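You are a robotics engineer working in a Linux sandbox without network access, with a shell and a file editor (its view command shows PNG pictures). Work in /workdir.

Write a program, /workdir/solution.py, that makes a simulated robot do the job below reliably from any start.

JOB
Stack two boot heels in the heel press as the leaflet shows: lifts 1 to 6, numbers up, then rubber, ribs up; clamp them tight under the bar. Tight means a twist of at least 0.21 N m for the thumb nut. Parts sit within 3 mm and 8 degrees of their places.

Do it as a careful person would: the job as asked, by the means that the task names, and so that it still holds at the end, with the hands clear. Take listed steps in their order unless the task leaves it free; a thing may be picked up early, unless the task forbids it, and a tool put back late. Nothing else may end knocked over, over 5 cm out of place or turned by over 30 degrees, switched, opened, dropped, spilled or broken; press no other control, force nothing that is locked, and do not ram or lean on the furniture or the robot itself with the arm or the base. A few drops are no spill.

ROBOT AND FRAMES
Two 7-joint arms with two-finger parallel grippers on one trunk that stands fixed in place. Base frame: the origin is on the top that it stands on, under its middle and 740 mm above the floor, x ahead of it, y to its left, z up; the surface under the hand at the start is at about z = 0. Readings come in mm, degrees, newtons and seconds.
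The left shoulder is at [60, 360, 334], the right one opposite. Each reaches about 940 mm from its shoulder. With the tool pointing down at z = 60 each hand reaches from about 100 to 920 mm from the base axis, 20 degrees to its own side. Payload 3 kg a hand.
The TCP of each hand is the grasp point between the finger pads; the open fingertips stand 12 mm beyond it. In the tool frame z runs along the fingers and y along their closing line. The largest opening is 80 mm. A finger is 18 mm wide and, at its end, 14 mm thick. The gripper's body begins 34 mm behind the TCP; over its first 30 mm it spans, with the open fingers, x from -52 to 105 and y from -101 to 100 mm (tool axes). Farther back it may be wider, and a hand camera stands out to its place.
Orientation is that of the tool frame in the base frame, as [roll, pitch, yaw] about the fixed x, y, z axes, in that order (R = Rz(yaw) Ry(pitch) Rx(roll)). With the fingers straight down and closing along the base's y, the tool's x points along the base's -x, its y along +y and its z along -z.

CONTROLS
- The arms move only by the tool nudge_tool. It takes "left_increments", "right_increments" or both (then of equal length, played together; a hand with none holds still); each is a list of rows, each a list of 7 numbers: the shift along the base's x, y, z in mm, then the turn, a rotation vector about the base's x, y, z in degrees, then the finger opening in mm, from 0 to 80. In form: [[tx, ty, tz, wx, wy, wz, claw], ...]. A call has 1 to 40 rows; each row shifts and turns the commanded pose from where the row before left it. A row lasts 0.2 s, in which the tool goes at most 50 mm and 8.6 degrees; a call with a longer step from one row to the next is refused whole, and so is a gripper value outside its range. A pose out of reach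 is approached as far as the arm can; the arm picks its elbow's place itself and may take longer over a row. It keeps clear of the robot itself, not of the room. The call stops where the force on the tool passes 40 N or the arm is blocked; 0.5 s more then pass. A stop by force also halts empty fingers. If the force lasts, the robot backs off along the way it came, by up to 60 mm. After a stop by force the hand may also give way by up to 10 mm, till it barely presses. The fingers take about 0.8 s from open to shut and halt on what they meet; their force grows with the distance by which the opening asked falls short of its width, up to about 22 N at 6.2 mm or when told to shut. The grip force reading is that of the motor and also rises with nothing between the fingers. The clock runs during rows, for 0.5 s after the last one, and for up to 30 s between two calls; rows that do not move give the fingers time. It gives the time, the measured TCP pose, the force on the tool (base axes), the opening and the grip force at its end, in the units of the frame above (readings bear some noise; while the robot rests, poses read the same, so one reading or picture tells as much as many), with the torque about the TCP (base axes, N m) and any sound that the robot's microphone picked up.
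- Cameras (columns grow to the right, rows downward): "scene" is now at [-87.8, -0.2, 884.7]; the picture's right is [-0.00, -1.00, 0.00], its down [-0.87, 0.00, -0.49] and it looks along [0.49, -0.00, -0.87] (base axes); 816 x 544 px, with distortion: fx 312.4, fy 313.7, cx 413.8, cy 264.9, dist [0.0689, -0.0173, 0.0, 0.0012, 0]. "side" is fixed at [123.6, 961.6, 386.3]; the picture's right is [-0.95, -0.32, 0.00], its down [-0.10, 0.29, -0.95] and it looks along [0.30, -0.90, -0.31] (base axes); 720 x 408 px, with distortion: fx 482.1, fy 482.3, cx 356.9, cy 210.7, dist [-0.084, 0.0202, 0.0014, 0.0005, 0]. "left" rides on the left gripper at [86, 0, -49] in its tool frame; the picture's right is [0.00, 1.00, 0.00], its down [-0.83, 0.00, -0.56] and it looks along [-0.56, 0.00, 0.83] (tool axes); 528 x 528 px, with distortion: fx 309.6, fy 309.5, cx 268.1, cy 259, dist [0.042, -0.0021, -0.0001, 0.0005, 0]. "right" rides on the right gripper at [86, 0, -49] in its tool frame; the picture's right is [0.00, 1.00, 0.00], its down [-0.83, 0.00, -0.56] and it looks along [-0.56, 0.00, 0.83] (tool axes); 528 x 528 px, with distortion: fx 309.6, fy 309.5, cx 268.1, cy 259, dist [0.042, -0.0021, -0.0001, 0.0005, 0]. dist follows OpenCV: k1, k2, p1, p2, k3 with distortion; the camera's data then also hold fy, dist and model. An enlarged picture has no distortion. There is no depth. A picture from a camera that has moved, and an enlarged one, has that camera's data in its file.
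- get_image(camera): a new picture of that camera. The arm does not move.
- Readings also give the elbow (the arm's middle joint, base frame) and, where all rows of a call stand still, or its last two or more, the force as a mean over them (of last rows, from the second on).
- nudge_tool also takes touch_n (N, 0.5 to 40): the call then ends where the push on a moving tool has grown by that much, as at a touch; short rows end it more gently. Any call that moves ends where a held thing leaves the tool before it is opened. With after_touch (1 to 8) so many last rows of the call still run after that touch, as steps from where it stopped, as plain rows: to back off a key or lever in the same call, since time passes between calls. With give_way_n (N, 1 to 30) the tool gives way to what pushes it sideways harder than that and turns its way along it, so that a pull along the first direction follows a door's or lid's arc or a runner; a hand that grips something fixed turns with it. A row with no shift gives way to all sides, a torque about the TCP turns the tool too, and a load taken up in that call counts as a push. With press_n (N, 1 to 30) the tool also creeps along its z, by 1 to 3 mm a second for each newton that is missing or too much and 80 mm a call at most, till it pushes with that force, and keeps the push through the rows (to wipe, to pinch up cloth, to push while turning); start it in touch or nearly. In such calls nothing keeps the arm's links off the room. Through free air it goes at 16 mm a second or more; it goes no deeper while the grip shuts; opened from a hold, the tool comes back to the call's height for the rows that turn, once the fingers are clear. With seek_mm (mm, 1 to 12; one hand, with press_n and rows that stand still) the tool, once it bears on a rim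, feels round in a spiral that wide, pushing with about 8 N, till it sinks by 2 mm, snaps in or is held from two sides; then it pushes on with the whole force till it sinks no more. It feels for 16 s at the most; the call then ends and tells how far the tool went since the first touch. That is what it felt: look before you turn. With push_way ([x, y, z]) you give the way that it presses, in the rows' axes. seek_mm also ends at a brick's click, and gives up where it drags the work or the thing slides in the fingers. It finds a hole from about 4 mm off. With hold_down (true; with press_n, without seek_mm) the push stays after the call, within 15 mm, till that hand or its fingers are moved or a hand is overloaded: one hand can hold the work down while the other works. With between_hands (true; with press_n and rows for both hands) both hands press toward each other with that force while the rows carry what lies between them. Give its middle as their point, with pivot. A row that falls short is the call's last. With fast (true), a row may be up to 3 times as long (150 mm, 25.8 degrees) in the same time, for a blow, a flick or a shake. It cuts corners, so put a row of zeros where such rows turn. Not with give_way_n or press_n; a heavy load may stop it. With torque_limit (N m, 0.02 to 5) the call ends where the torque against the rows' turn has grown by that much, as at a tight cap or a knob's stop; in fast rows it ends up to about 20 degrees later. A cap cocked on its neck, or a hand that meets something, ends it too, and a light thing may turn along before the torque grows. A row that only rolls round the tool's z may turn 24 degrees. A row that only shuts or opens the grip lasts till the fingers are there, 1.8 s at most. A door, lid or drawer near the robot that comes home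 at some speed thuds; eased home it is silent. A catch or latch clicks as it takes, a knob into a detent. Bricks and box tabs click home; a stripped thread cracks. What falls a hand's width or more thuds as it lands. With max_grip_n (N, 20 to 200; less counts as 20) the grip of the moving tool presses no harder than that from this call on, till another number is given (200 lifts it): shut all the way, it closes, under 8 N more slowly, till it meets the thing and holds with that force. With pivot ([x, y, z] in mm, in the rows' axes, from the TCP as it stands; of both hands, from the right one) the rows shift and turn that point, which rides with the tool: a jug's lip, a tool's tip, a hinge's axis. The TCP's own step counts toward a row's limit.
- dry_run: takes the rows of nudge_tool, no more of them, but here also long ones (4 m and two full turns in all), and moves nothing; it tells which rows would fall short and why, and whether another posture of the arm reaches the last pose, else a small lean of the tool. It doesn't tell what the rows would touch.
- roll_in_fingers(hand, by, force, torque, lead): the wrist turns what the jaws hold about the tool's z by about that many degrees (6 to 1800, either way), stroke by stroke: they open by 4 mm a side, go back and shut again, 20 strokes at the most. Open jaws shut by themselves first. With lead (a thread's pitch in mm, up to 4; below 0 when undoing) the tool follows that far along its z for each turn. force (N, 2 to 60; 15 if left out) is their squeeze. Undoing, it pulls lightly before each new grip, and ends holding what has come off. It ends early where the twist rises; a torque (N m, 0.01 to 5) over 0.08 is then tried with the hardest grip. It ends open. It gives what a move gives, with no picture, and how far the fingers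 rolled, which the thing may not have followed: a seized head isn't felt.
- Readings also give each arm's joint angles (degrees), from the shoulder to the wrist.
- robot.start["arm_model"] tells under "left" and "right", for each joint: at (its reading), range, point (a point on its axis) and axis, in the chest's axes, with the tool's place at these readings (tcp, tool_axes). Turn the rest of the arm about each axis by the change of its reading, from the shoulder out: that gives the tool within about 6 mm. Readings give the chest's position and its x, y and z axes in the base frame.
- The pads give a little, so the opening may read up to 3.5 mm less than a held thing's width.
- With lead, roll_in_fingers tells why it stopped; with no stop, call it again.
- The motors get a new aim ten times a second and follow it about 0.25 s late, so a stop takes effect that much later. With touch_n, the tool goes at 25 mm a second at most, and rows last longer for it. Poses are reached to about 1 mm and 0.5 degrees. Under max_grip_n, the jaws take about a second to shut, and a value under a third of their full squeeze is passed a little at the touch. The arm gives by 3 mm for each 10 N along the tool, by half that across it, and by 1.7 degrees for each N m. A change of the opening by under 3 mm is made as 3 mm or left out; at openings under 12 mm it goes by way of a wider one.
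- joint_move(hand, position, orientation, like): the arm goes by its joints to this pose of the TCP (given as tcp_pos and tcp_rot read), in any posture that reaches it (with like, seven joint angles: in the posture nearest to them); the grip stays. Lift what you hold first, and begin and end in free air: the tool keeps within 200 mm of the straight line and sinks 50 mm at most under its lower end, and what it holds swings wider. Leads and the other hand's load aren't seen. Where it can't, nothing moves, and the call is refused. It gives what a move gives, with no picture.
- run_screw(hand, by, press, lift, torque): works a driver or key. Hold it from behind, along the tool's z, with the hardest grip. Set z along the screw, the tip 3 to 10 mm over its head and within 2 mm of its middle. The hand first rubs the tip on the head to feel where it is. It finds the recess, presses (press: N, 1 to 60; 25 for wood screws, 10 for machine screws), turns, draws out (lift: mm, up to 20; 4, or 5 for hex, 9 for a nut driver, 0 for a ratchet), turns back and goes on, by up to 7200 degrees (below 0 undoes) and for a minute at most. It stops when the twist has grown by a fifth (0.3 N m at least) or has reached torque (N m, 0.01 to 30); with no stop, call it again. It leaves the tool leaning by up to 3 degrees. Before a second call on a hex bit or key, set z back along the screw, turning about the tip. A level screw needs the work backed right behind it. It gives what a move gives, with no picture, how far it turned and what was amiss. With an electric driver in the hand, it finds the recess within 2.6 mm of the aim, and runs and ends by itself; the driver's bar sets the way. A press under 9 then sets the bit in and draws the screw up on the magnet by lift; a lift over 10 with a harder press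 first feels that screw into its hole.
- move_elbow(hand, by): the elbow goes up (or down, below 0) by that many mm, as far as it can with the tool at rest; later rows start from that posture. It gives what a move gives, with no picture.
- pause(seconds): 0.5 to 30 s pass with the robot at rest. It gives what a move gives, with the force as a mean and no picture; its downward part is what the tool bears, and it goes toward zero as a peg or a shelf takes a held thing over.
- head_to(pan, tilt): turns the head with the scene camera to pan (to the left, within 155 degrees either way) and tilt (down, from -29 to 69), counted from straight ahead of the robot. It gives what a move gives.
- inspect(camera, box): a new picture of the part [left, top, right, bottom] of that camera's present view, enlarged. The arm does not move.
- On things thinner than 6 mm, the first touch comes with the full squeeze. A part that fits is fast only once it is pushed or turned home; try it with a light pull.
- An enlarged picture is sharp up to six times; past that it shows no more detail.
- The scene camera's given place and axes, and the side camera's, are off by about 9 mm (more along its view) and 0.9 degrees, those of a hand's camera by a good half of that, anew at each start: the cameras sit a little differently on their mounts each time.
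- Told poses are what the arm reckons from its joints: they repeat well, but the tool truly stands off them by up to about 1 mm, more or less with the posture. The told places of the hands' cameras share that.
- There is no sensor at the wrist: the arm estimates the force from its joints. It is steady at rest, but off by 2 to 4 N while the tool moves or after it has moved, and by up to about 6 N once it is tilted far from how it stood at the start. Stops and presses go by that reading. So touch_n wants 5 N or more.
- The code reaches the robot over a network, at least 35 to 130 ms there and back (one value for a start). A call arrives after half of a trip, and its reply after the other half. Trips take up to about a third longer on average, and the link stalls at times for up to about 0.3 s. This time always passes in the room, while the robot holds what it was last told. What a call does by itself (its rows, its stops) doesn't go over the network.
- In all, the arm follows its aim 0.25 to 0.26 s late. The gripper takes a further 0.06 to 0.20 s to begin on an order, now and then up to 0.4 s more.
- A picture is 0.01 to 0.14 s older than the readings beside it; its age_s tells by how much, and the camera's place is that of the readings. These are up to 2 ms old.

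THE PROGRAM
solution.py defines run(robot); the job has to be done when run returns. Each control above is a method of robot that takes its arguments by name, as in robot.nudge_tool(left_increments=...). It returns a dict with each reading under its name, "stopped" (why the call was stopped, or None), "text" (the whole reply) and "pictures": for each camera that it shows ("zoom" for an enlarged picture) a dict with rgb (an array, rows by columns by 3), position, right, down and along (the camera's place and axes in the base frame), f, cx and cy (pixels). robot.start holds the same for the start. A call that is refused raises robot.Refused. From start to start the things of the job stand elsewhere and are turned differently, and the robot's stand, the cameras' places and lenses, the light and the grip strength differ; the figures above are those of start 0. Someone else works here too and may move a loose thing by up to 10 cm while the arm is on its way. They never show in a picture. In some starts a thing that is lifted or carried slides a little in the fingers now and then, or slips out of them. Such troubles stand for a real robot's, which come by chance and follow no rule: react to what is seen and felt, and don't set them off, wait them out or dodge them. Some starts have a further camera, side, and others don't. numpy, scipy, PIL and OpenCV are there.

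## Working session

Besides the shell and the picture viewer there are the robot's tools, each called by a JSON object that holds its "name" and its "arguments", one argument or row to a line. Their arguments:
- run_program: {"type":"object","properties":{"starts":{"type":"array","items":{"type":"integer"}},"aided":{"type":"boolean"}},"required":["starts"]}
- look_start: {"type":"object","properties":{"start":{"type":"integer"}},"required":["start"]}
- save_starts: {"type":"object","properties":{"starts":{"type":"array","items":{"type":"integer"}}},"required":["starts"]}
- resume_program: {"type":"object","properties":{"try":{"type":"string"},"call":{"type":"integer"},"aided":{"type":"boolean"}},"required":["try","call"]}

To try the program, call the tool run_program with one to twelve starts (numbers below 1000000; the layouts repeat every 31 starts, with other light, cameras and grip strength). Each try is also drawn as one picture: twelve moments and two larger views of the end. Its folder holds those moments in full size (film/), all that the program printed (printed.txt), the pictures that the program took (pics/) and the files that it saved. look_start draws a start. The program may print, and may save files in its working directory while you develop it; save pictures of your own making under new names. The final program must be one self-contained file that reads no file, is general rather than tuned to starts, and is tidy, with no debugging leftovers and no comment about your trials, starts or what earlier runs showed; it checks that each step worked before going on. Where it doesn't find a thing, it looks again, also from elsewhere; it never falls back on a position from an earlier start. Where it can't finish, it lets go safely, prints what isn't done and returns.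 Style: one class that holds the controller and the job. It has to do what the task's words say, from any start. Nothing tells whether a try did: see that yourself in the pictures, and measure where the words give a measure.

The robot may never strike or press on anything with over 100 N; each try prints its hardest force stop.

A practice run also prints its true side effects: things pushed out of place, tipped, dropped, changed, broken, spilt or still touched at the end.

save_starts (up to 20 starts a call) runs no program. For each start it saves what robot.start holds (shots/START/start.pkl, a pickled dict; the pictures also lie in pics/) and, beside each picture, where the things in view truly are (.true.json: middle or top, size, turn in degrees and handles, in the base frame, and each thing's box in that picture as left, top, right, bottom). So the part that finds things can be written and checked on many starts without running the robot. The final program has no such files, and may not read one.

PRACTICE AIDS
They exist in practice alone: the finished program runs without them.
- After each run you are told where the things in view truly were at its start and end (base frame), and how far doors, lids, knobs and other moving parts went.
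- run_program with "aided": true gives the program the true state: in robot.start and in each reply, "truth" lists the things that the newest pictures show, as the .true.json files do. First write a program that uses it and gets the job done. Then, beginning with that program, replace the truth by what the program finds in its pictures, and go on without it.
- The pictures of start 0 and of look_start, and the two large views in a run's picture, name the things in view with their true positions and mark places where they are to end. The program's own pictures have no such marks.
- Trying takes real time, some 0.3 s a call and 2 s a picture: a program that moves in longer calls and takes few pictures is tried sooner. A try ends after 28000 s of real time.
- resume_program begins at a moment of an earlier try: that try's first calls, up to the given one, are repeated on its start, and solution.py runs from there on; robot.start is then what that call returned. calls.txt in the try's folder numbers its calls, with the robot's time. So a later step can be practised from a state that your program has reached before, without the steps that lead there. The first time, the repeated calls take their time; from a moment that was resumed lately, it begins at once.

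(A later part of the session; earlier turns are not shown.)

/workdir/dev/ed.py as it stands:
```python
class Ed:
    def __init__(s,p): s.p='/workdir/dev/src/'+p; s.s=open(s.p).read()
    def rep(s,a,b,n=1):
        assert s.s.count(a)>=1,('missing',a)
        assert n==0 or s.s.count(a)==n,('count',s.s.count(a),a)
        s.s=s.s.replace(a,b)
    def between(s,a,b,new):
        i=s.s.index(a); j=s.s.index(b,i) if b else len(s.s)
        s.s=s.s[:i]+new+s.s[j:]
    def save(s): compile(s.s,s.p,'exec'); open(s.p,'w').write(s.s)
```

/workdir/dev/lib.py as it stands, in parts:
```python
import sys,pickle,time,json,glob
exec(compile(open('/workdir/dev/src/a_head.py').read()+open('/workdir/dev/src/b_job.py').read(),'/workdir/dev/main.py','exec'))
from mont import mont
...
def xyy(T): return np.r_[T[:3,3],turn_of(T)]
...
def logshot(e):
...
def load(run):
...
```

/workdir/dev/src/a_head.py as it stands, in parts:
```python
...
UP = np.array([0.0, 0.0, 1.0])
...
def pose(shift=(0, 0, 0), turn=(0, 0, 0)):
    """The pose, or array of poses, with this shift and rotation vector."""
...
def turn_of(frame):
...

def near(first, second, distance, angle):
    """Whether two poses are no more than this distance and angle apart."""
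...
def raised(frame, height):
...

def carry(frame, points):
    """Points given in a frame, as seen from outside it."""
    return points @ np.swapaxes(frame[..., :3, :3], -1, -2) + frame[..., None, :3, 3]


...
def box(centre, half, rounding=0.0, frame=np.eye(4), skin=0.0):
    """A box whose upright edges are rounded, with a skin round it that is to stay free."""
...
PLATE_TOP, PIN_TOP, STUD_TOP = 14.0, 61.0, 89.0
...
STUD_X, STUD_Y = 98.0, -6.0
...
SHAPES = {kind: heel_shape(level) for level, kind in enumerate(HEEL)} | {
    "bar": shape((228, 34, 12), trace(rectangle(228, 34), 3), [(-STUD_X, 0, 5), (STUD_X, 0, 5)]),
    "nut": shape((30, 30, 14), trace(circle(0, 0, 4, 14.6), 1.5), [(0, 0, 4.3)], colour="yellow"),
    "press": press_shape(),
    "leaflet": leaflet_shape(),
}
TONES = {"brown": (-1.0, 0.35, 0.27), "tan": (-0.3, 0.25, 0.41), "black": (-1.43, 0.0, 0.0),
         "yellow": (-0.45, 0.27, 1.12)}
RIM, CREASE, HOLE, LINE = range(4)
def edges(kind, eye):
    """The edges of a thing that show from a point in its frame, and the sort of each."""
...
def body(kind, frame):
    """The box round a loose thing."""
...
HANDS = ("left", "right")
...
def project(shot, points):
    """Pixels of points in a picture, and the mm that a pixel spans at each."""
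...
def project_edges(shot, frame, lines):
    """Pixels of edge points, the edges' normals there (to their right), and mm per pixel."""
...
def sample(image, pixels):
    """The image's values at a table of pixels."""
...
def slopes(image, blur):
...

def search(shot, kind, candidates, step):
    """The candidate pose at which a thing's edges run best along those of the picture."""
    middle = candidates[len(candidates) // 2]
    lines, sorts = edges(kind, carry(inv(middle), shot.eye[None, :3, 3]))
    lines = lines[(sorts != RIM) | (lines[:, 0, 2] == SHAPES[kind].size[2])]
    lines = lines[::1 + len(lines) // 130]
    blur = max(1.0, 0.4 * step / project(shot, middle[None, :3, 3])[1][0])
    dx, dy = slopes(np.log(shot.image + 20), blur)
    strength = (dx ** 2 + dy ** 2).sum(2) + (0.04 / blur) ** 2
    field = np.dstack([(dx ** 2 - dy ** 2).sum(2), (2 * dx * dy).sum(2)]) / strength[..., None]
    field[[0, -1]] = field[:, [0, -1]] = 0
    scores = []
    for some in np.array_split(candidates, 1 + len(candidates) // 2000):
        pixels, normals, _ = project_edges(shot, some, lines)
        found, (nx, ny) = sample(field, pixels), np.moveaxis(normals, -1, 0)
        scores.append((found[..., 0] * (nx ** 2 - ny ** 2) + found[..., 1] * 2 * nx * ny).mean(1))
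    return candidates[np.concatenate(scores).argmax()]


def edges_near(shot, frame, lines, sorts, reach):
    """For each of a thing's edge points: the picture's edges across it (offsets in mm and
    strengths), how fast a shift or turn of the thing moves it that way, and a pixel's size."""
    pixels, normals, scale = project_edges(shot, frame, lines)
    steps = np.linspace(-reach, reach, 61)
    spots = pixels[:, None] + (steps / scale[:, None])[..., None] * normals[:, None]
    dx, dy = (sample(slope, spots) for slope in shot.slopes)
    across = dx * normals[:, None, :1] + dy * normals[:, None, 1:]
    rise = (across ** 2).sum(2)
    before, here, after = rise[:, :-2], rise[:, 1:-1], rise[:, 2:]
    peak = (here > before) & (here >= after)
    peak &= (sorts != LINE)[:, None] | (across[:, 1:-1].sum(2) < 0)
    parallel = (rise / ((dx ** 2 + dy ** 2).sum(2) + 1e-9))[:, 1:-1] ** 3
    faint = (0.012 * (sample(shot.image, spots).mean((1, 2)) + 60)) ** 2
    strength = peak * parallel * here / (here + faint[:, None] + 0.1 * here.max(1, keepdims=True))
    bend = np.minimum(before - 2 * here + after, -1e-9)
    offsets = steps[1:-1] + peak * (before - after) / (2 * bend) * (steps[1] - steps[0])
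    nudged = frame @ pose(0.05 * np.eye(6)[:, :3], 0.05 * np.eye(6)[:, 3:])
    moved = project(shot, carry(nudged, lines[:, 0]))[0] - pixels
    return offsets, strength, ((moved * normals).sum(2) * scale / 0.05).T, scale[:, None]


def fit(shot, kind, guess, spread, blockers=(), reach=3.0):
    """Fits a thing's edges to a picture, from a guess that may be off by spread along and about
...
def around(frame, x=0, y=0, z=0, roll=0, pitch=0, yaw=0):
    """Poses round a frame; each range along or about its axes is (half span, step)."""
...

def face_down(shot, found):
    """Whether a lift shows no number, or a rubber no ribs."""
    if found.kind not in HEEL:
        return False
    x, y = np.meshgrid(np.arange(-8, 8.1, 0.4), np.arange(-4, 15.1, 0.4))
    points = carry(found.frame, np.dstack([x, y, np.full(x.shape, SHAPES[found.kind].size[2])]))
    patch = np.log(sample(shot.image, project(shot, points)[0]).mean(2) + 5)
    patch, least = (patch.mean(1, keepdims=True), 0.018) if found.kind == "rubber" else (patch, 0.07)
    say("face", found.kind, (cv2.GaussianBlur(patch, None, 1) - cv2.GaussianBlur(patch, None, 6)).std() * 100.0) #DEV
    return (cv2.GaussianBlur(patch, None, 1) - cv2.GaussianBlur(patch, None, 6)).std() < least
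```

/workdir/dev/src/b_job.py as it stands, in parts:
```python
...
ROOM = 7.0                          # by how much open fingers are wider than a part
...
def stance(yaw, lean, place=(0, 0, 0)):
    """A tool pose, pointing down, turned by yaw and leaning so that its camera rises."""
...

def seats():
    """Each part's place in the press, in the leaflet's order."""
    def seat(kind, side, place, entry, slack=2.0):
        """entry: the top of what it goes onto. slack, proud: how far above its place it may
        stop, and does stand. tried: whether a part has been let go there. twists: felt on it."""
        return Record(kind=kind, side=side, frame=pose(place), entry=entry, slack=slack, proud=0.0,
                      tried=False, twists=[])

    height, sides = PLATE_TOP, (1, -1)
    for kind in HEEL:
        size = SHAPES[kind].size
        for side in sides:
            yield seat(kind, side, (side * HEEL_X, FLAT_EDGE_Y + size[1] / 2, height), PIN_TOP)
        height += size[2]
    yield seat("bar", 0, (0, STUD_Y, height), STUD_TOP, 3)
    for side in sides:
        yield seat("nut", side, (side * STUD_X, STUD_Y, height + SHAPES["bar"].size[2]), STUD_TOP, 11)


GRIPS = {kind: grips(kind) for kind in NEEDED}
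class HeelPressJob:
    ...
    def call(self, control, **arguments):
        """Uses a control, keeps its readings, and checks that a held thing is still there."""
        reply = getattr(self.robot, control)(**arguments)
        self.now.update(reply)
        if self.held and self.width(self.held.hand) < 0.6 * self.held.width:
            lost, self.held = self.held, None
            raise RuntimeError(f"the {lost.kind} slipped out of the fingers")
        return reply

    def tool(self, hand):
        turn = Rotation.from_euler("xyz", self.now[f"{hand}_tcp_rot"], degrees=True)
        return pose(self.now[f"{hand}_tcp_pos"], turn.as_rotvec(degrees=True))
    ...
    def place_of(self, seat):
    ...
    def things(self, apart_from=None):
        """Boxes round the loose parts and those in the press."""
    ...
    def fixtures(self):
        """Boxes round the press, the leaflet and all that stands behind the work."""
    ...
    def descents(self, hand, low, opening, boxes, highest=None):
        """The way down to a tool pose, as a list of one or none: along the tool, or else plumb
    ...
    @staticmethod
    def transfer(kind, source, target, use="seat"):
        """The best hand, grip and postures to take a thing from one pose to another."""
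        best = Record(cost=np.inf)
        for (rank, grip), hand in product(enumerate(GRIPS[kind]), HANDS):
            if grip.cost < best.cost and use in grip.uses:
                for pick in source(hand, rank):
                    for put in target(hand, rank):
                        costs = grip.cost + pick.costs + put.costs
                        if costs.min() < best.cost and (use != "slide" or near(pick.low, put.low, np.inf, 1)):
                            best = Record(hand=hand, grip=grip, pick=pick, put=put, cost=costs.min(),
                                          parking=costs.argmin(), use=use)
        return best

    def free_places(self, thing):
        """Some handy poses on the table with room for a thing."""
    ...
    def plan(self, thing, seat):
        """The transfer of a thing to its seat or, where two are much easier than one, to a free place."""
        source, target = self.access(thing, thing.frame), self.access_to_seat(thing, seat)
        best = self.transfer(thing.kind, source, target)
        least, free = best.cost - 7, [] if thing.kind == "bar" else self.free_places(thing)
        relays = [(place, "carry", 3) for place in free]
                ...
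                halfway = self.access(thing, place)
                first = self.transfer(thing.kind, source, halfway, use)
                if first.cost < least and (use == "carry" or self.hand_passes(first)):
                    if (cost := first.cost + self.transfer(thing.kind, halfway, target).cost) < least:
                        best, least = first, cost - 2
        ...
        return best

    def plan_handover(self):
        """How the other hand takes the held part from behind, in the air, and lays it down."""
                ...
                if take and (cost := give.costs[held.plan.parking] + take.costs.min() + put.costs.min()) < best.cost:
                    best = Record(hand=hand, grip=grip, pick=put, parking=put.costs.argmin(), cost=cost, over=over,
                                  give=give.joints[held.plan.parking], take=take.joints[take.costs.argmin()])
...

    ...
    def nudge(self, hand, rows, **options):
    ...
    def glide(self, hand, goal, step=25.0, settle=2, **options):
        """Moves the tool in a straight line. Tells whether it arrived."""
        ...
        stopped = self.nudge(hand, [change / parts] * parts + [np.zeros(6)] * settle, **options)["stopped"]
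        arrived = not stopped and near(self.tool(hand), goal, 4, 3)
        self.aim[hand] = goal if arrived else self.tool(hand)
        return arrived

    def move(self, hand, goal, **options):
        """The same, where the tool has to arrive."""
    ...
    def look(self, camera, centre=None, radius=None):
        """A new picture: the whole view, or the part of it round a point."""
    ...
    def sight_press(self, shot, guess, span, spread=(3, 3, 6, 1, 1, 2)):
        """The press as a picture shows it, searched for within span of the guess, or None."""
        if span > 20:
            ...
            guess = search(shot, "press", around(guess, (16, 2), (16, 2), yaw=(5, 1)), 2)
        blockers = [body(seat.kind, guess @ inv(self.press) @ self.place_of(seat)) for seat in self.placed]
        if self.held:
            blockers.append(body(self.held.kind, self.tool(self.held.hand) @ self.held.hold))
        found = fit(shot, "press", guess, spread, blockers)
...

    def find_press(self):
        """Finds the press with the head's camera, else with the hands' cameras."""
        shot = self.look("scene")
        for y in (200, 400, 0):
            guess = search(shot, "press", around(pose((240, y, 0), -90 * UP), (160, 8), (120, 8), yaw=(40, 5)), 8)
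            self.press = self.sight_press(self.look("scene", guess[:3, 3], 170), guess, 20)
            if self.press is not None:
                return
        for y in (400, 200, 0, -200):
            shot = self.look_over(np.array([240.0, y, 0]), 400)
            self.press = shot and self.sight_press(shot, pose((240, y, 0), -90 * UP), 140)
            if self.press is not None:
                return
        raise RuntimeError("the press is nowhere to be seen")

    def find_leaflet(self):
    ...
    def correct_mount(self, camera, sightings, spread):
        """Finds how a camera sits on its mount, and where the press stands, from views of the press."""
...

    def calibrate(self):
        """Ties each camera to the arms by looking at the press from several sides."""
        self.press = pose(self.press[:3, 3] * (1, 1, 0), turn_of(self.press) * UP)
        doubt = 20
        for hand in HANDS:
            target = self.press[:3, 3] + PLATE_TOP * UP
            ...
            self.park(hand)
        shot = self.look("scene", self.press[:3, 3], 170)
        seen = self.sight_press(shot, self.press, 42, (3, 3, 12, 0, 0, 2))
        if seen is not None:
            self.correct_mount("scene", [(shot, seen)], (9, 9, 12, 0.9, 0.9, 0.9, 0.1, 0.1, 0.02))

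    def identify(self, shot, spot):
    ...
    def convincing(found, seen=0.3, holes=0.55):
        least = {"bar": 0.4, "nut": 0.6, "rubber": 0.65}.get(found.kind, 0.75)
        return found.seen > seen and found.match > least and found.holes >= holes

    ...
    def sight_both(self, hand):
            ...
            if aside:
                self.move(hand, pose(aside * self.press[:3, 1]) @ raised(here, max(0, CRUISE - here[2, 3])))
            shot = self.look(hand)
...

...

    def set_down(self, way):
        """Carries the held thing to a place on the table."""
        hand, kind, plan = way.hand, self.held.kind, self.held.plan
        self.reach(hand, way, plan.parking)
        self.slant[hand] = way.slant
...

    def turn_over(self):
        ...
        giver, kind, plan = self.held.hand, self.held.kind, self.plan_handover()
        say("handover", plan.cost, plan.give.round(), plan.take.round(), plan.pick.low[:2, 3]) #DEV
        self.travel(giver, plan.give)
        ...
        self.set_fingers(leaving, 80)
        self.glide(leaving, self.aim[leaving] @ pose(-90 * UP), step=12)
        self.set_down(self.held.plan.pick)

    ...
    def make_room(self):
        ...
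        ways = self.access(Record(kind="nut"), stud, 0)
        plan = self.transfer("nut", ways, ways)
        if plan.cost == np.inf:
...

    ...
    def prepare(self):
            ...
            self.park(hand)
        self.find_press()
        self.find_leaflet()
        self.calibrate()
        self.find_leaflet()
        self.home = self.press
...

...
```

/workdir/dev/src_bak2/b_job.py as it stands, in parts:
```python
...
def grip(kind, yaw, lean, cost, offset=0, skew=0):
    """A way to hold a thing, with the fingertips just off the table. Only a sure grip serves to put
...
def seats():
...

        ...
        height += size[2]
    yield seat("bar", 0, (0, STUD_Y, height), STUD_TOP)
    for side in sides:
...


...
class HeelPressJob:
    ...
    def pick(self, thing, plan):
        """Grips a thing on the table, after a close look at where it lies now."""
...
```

```bash
cd /workdir/dev; cat > t.py <<'E'
from ed import Ed
e=Ed('a_head.py')
e.rep('''def carry(frame, points):''','''def levelled(frame):
    """The nearest pose that lies flat on the table."""
    yaw = np.arctan2(frame[1, 0] - frame[0, 1], frame[0, 0] + frame[1, 1])
    return pose(frame[:3, 3] * (1, 1, 0), np.degrees(yaw) * UP)


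def askew(frame):
    return not near(frame, levelled(frame), 2.5, 4.5)


def carry(frame, points):''')
e.between('def search(shot, kind, candidates, step):','def edges_near(','''def edge_field(shot, point, step):
    """The run of the picture's edges, blurred to suit a search in steps of some mm round a point."""
    blur = max(1.0, 0.4 * step / project(shot, point[None])[1][0])
    dx, dy = slopes(np.log(shot.image + 20), blur)
    strength = (dx ** 2 + dy ** 2).sum(2) + (0.04 / blur) ** 2
    field = np.dstack([(dx ** 2 - dy ** 2).sum(2), (2 * dx * dy).sum(2)]) / strength[..., None]
    field[[0, -1]] = field[:, [0, -1]] = 0
    return field


def alignment(shot, field, frames, lines):
    """How well a thing's edges run along those of the picture, at each of many poses."""
    scores = []
    for some in np.array_split(frames, 1 + len(frames) // 2000):
        pixels, normals, _ = project_edges(shot, some, lines)
        found, (nx, ny) = sample(field, pixels), np.moveaxis(normals, -1, 0)
        scores.append((found[..., 0] * (nx ** 2 - ny ** 2) + found[..., 1] * 2 * nx * ny).mean(1))
    return np.concatenate(scores)


def search(shot, kind, candidates, step):
    """The candidate pose at which a thing's upper edges suit the picture best."""
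    middle = candidates[len(candidates) // 2]
    lines, sorts = edges(kind, carry(inv(middle), shot.eye[None, :3, 3]))
    lines = lines[(sorts != RIM) | (lines[:, 0, 2] == SHAPES[kind].size[2])]
    field = edge_field(shot, middle[:3, 3], step)
    return candidates[alignment(shot, field, candidates, lines[::1 + len(lines) // 130]).argmax()]


''')
e.rep('''def face_down(shot, found):''','''def likeness(shot, colour):
    """How much each pixel looks like a part of this colour."""
    tones = np.log(cv2.GaussianBlur(shot.image, None, 1.5) + 5)
    lit = tones[tones.mean(2) >= np.median(tones.mean(2))]
    red, green, blue = np.moveaxis(tones - np.median(lit, 0), -1, 0)
    misses = (np.dstack([green, red - green, green - blue]) - TONES[colour]) * (0.4, 2, 1)
    return np.exp(-(misses ** 2).sum(2) / 0.4 ** 2).astype(np.float32)


def face_down(shot, found):''')
e.save()

e=Ed('b_job.py')
e.rep('''def seats():''','''def snatches(kind, frame):
    """Ways to take a thing from above that lies askew, by two opposite points of its rim."""
    rim, middle, ways = SHAPES[kind].rim, SHAPES[kind].size * UP / 2, []
    for yaw, lean in product(range(0, 360, 15), (-15, 0, 20, 40)):
        tool = inv(frame) @ stance(yaw, lean, carry(frame, middle[None])[0])
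        points = carry(inv(tool), rim[:, 0] * (1, 1, 0) + middle)
        between = np.flatnonzero(abs(points[:, 0]) < 9)
        ends = between[points[between, 1].argsort()[[0, -1]]]
        _, width, rise = abs(points[ends[1]] - points[ends[0]])
        width += 2 * abs(middle @ tool[:3, 1])
        skew = abs(rim[ends, 1] @ tool[:3, 1]).sum() + 2 * rise / width
        if 20 < width < 70 and skew < 0.8:
            place = (0, points[ends, 1].mean(), points[ends, 2].max() - 4)
            ways.append(Record(tool=tool @ pose(place), width=width, cost=15 * skew + abs(lean - 20) / 15,
                               uses={"carry"}))
    return sorted(ways, key=lambda way: way.cost)


def seats():''')
e.rep("def seat(kind, side, place, entry, slack=2.0):","def seat(kind, side, place, entry, slack=2.8):")
e.rep("(0, STUD_Y, height), STUD_TOP, 3)","(0, STUD_Y, height), STUD_TOP)")
e.rep('''        if self.held and self.width(self.held.hand) < 0.6 * self.held.width:
            lost, self.held = self.held, None
            raise RuntimeError(f"the {lost.kind} slipped out of the fingers")
''','''        held = self.held
        if held and (self.width(held.hand) < 0.6 * held.width
                     or f"({held.hand} hand): the held thing left" in str(reply.get("stopped"))):
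            self.held = None
            raise RuntimeError(f"the {held.kind} slipped out of the fingers")
''')
e.rep('''    def transfer(kind, source, target, use="seat"):''','''    def transfer(grips, source, target, use="seat"):''')
e.rep("in product(enumerate(GRIPS[kind]), HANDS):\n            if grip.cost < best.cost and use","in product(enumerate(grips), HANDS):\n            if grip.cost < best.cost and use")
e.rep("best = self.transfer(thing.kind, source, target)","best = self.transfer(GRIPS[thing.kind], source, target)")
e.rep("first = self.transfer(thing.kind, source, halfway, use)","first = self.transfer(GRIPS[thing.kind], source, halfway, use)")
e.rep("self.transfer(thing.kind, halfway, target)","self.transfer(GRIPS[thing.kind], halfway, target)")
e.rep('self.transfer("nut", ways, ways)','self.transfer(GRIPS["nut"], ways, ways)')
e.rep('''    def plan_handover(self):''','''    def plan_rescue(self, thing):
        """How to lift a part that lies askew and lay it on a free place, so that it falls flat."""
        grips, rim = snatches(thing.kind, thing.frame), SHAPES[thing.kind].rim[:, 0] * (1, 1, 0)
        boxes = self.fixtures() + self.things(apart_from=thing) + [box((0, 0, -50), (2000, 2000, 50))]
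        boxes = [Record(**vars(solid) | {"skin": solid.skin - 2}) for solid in boxes]

        def access(frame, highest):
            return cache(lambda hand, rank: self.descents(hand, frame @ grips[rank].tool,
                                                          grips[rank].width + ROOM, boxes, highest))

        tilt = turn_of(inv(levelled(thing.frame)) @ thing.frame)
        rest = pose(turn=tilt * 50 / max(50, norm(tilt)))
        rest, source = raised(rest, -carry(rest, rim)[:, 2].min()), access(thing.frame, 6)
        plans = [self.transfer(grips, source, access(place @ pose(turn=turn * UP) @ rest, 15), "carry")
                 for place in self.free_places(thing)[:3] for turn in range(0, 360, 180 if thing.kind == "bar" else 60)]
        if all(plan.cost == np.inf for plan in plans):
            raise RuntimeError(f"neither hand gets at the fallen {thing.kind}")
        return min(plans, key=lambda plan: plan.cost)

    def plan_handover(self):''')
e.rep("best = Record(hand=hand, grip=grip, pick=put, parking","best = Record(hand=hand, grip=grip, put=put, use=\"carry\", parking")
e.rep("plan.take.round(), plan.pick.low[:2, 3])","plan.take.round(), plan.put.low[:2, 3])")
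e.rep('''        self.glide(leaving, self.aim[leaving] @ pose(-90 * UP), step=12)
        self.set_down(self.held.plan.pick)''','''        self.glide(leaving, self.aim[leaving] @ pose(-90 * UP), step=12)
        self.set_down()''')
e.rep('''    def set_down(self, way):
        """Carries the held thing to a place on the table."""
        hand, kind, plan = way.hand, self.held.kind, self.held.plan
''','''    def set_down(self):
        """Carries the held thing to its planned place on the table, else back to where it lay."""
        hand, kind, plan = self.held.hand, self.held.kind, self.held.plan
        way = plan.put if plan.use == "carry" else plan.pick
''')
e.rep('''        if self.held:
            self.set_down(self.held.plan.pick)''','''        if self.held:
            self.set_down()''')
e.rep('''        arrived = not stopped and near(self.tool(hand), goal, 4, 3)
''','''        if not (stopped or options or near(self.tool(hand), goal, 4, 3)):
            stopped = self.nudge(hand, np.zeros((3, 6)))["stopped"]
        arrived = not stopped and near(self.tool(hand), goal, 4, 3)
''')
e.rep("                self.move(hand, pose(aside * self.press","                self.glide(hand, pose(aside * self.press")
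e.rep('"rubber": 0.65}.get','"rubber": 0.65 - found.holes / 8}.get')
e.between('''        blockers = [body(seat.kind, guess @ inv(self.press)''','''    def find_press(self):''','''        load = [body(self.held.kind, self.tool(self.held.hand) @ self.held.hold)] if self.held else []
        stacks = [body(seat.kind, guess @ inv(self.press) @ self.place_of(seat)) for seat in self.placed]
        plate = fit(shot, "press", guess, spread, load + stacks)
        seen = plate.frame if plate.match > 0.7 and plate.seen > (0.3 if span else 0.14) else None
        for seat in (seat for seat in self.placed if seat.kind == "bar"):
            bar = fit(shot, "bar", guess @ seat.frame, spread, load)
            if bar.seen > 0.25 and bar.match > 0.75 and (seen is None or not near(seen @ seat.frame, bar.frame, 1.8, 1)):
                seen = bar.frame @ inv(seat.frame)
        return seen

''')
e.rep('''"""The press as a picture shows it, searched for within span of the guess, or None."""''','''"""The press as a picture shows it, searched for within span of the guess, or None. Once the
        bar hides most of the plate, the bar has the last word."""''')
e.rep('''        """Finds the press with the head's camera, else with the hands' cameras."""
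        shot = self.look("scene")''','''        """Finds the press with the head's camera, giving that sighting, else with the hands' cameras."""
        whole = self.look("scene")''')
e.rep('''            guess = search(shot, "press", around(pose((240, y, 0), -90 * UP), (160, 8), (120, 8), yaw=(40, 5)), 8)
            self.press = self.sight_press(self.look("scene", guess[:3, 3], 170), guess, 20)
            if self.press is not None:
                return
''','''            guess = search(whole, "press", around(pose((240, y, 0), -90 * UP), (160, 8), (120, 8), yaw=(40, 5)), 8)
            shot = self.look("scene", guess[:3, 3], 170)
            self.press = self.sight_press(shot, guess, 20)
            if self.press is not None:
                return [(shot, fit(shot, "press", levelled(self.press), (3, 3, 12, 0, 0, 2), reach=4).frame)]
''')
e.rep('''pose((240, y, 0), -90 * UP), 140)
            if self.press is not None:
                return
''','''pose((240, y, 0), -90 * UP), 140)
            if self.press is not None:
                return []
''')
e.rep('''    def calibrate(self):''','''    def calibrate(self, from_head):''')
e.rep('''        self.press = pose(self.press[:3, 3] * (1, 1, 0), turn_of(self.press) * UP)
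        doubt = 20
''','''        self.press, doubt = levelled(self.press), 20
''')
e.rep('''        shot = self.look("scene", self.press[:3, 3], 170)
        seen = self.sight_press(shot, self.press, 42, (3, 3, 12, 0, 0, 2))
        if seen is not None:
            self.correct_mount("scene", [(shot, seen)], (9, 9, 12, 0.9, 0.9, 0.9, 0.1, 0.1, 0.02))
''','''        self.correct_mount("scene", from_head, (9, 9, 12, 0.9, 0.9, 0.9, 0.1, 0.1, 0.02))
''')
e.rep('''        self.find_press()
        self.find_leaflet()
        self.calibrate()
''','''        from_head = self.find_press()
        self.find_leaflet()
        self.calibrate(from_head)
''')
e.save()
E
python3 t.py; python3 - <<'E'
from lib import *
# compare calibration input: old second picture vs refit of the first one
for r in ('037_41','037_61','037_34','037_42','037_66','037_55'):
    L=load(r); first=[e for e in L[:5] if e['cam']=='scene' and e['fits'] and e['fits'][0]['match']>.7][0]
    s=logshot(first); p=first['fits'][0]['frame']; f=fit(s,'press',levelled(p),(3,3,12,0,0,2),reach=4)
    g=fit(s,'press',raised(levelled(p),p[2,3]),(3,3,12,0,0,2))
    old=[e for e in L[5:13] if e['cam']=='scene' and e['fits'] and e['fits'][0]['kind']=='press'][0]['fits'][0]
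    print(r,xyy(p)[[0,1,2,5]],xyy(f.frame)[[0,1,2,5]],round(f.match,2),xyy(g.frame)[[0,1,2,5]],round(g.match,2),xyy(old['frame'])[[0,1,2,5]],round(old['seen'],2))
E
```

```text
037_41 [ 217.73  412.66    8.55 -100.53] [ 218.09  412.63    7.96 -100.64] 0.96 [ 218.05  412.6     8.07 -100.64] 0.96 [ 218.62  412.82    7.03 -100.78] 0.26
037_61 [ 222.2   383.41  -11.28 -100.08] [223.62 384.92 -14.34 -99.86] 0.74 [223.67 384.96 -14.47 -99.86] 0.74 [224.91 385.89 -17.8  -99.85] 0.6
037_34 [225.51 292.95 -17.63 -88.8 ] [226.35 293.56 -19.67 -88.67] 0.98 [226.37 293.58 -19.73 -88.67] 0.98 [226.19 293.43 -19.38 -88.65] 0.91
037_42 [194.8   72.09   8.77 -88.82] [194.33  71.94   9.86 -88.93] 0.96 [194.32  71.93   9.9  -88.93] 0.96 [194.26  71.98   9.85 -88.93] 1.0
037_66 [239.98  94.76  -2.34 -95.47] [240.02  94.75  -2.37 -95.54] 0.98 [240.02  94.75  -2.37 -95.54] 0.98 [240.02  94.66  -2.45 -95.54] 1.0
037_55 [217.92 282.77 -11.92 -88.49] [219.02 283.61 -14.73 -88.28] 0.93 [219.03 283.62 -14.76 -88.28] 0.93 [218.98 283.65 -14.8  -88.28] 0.92
```

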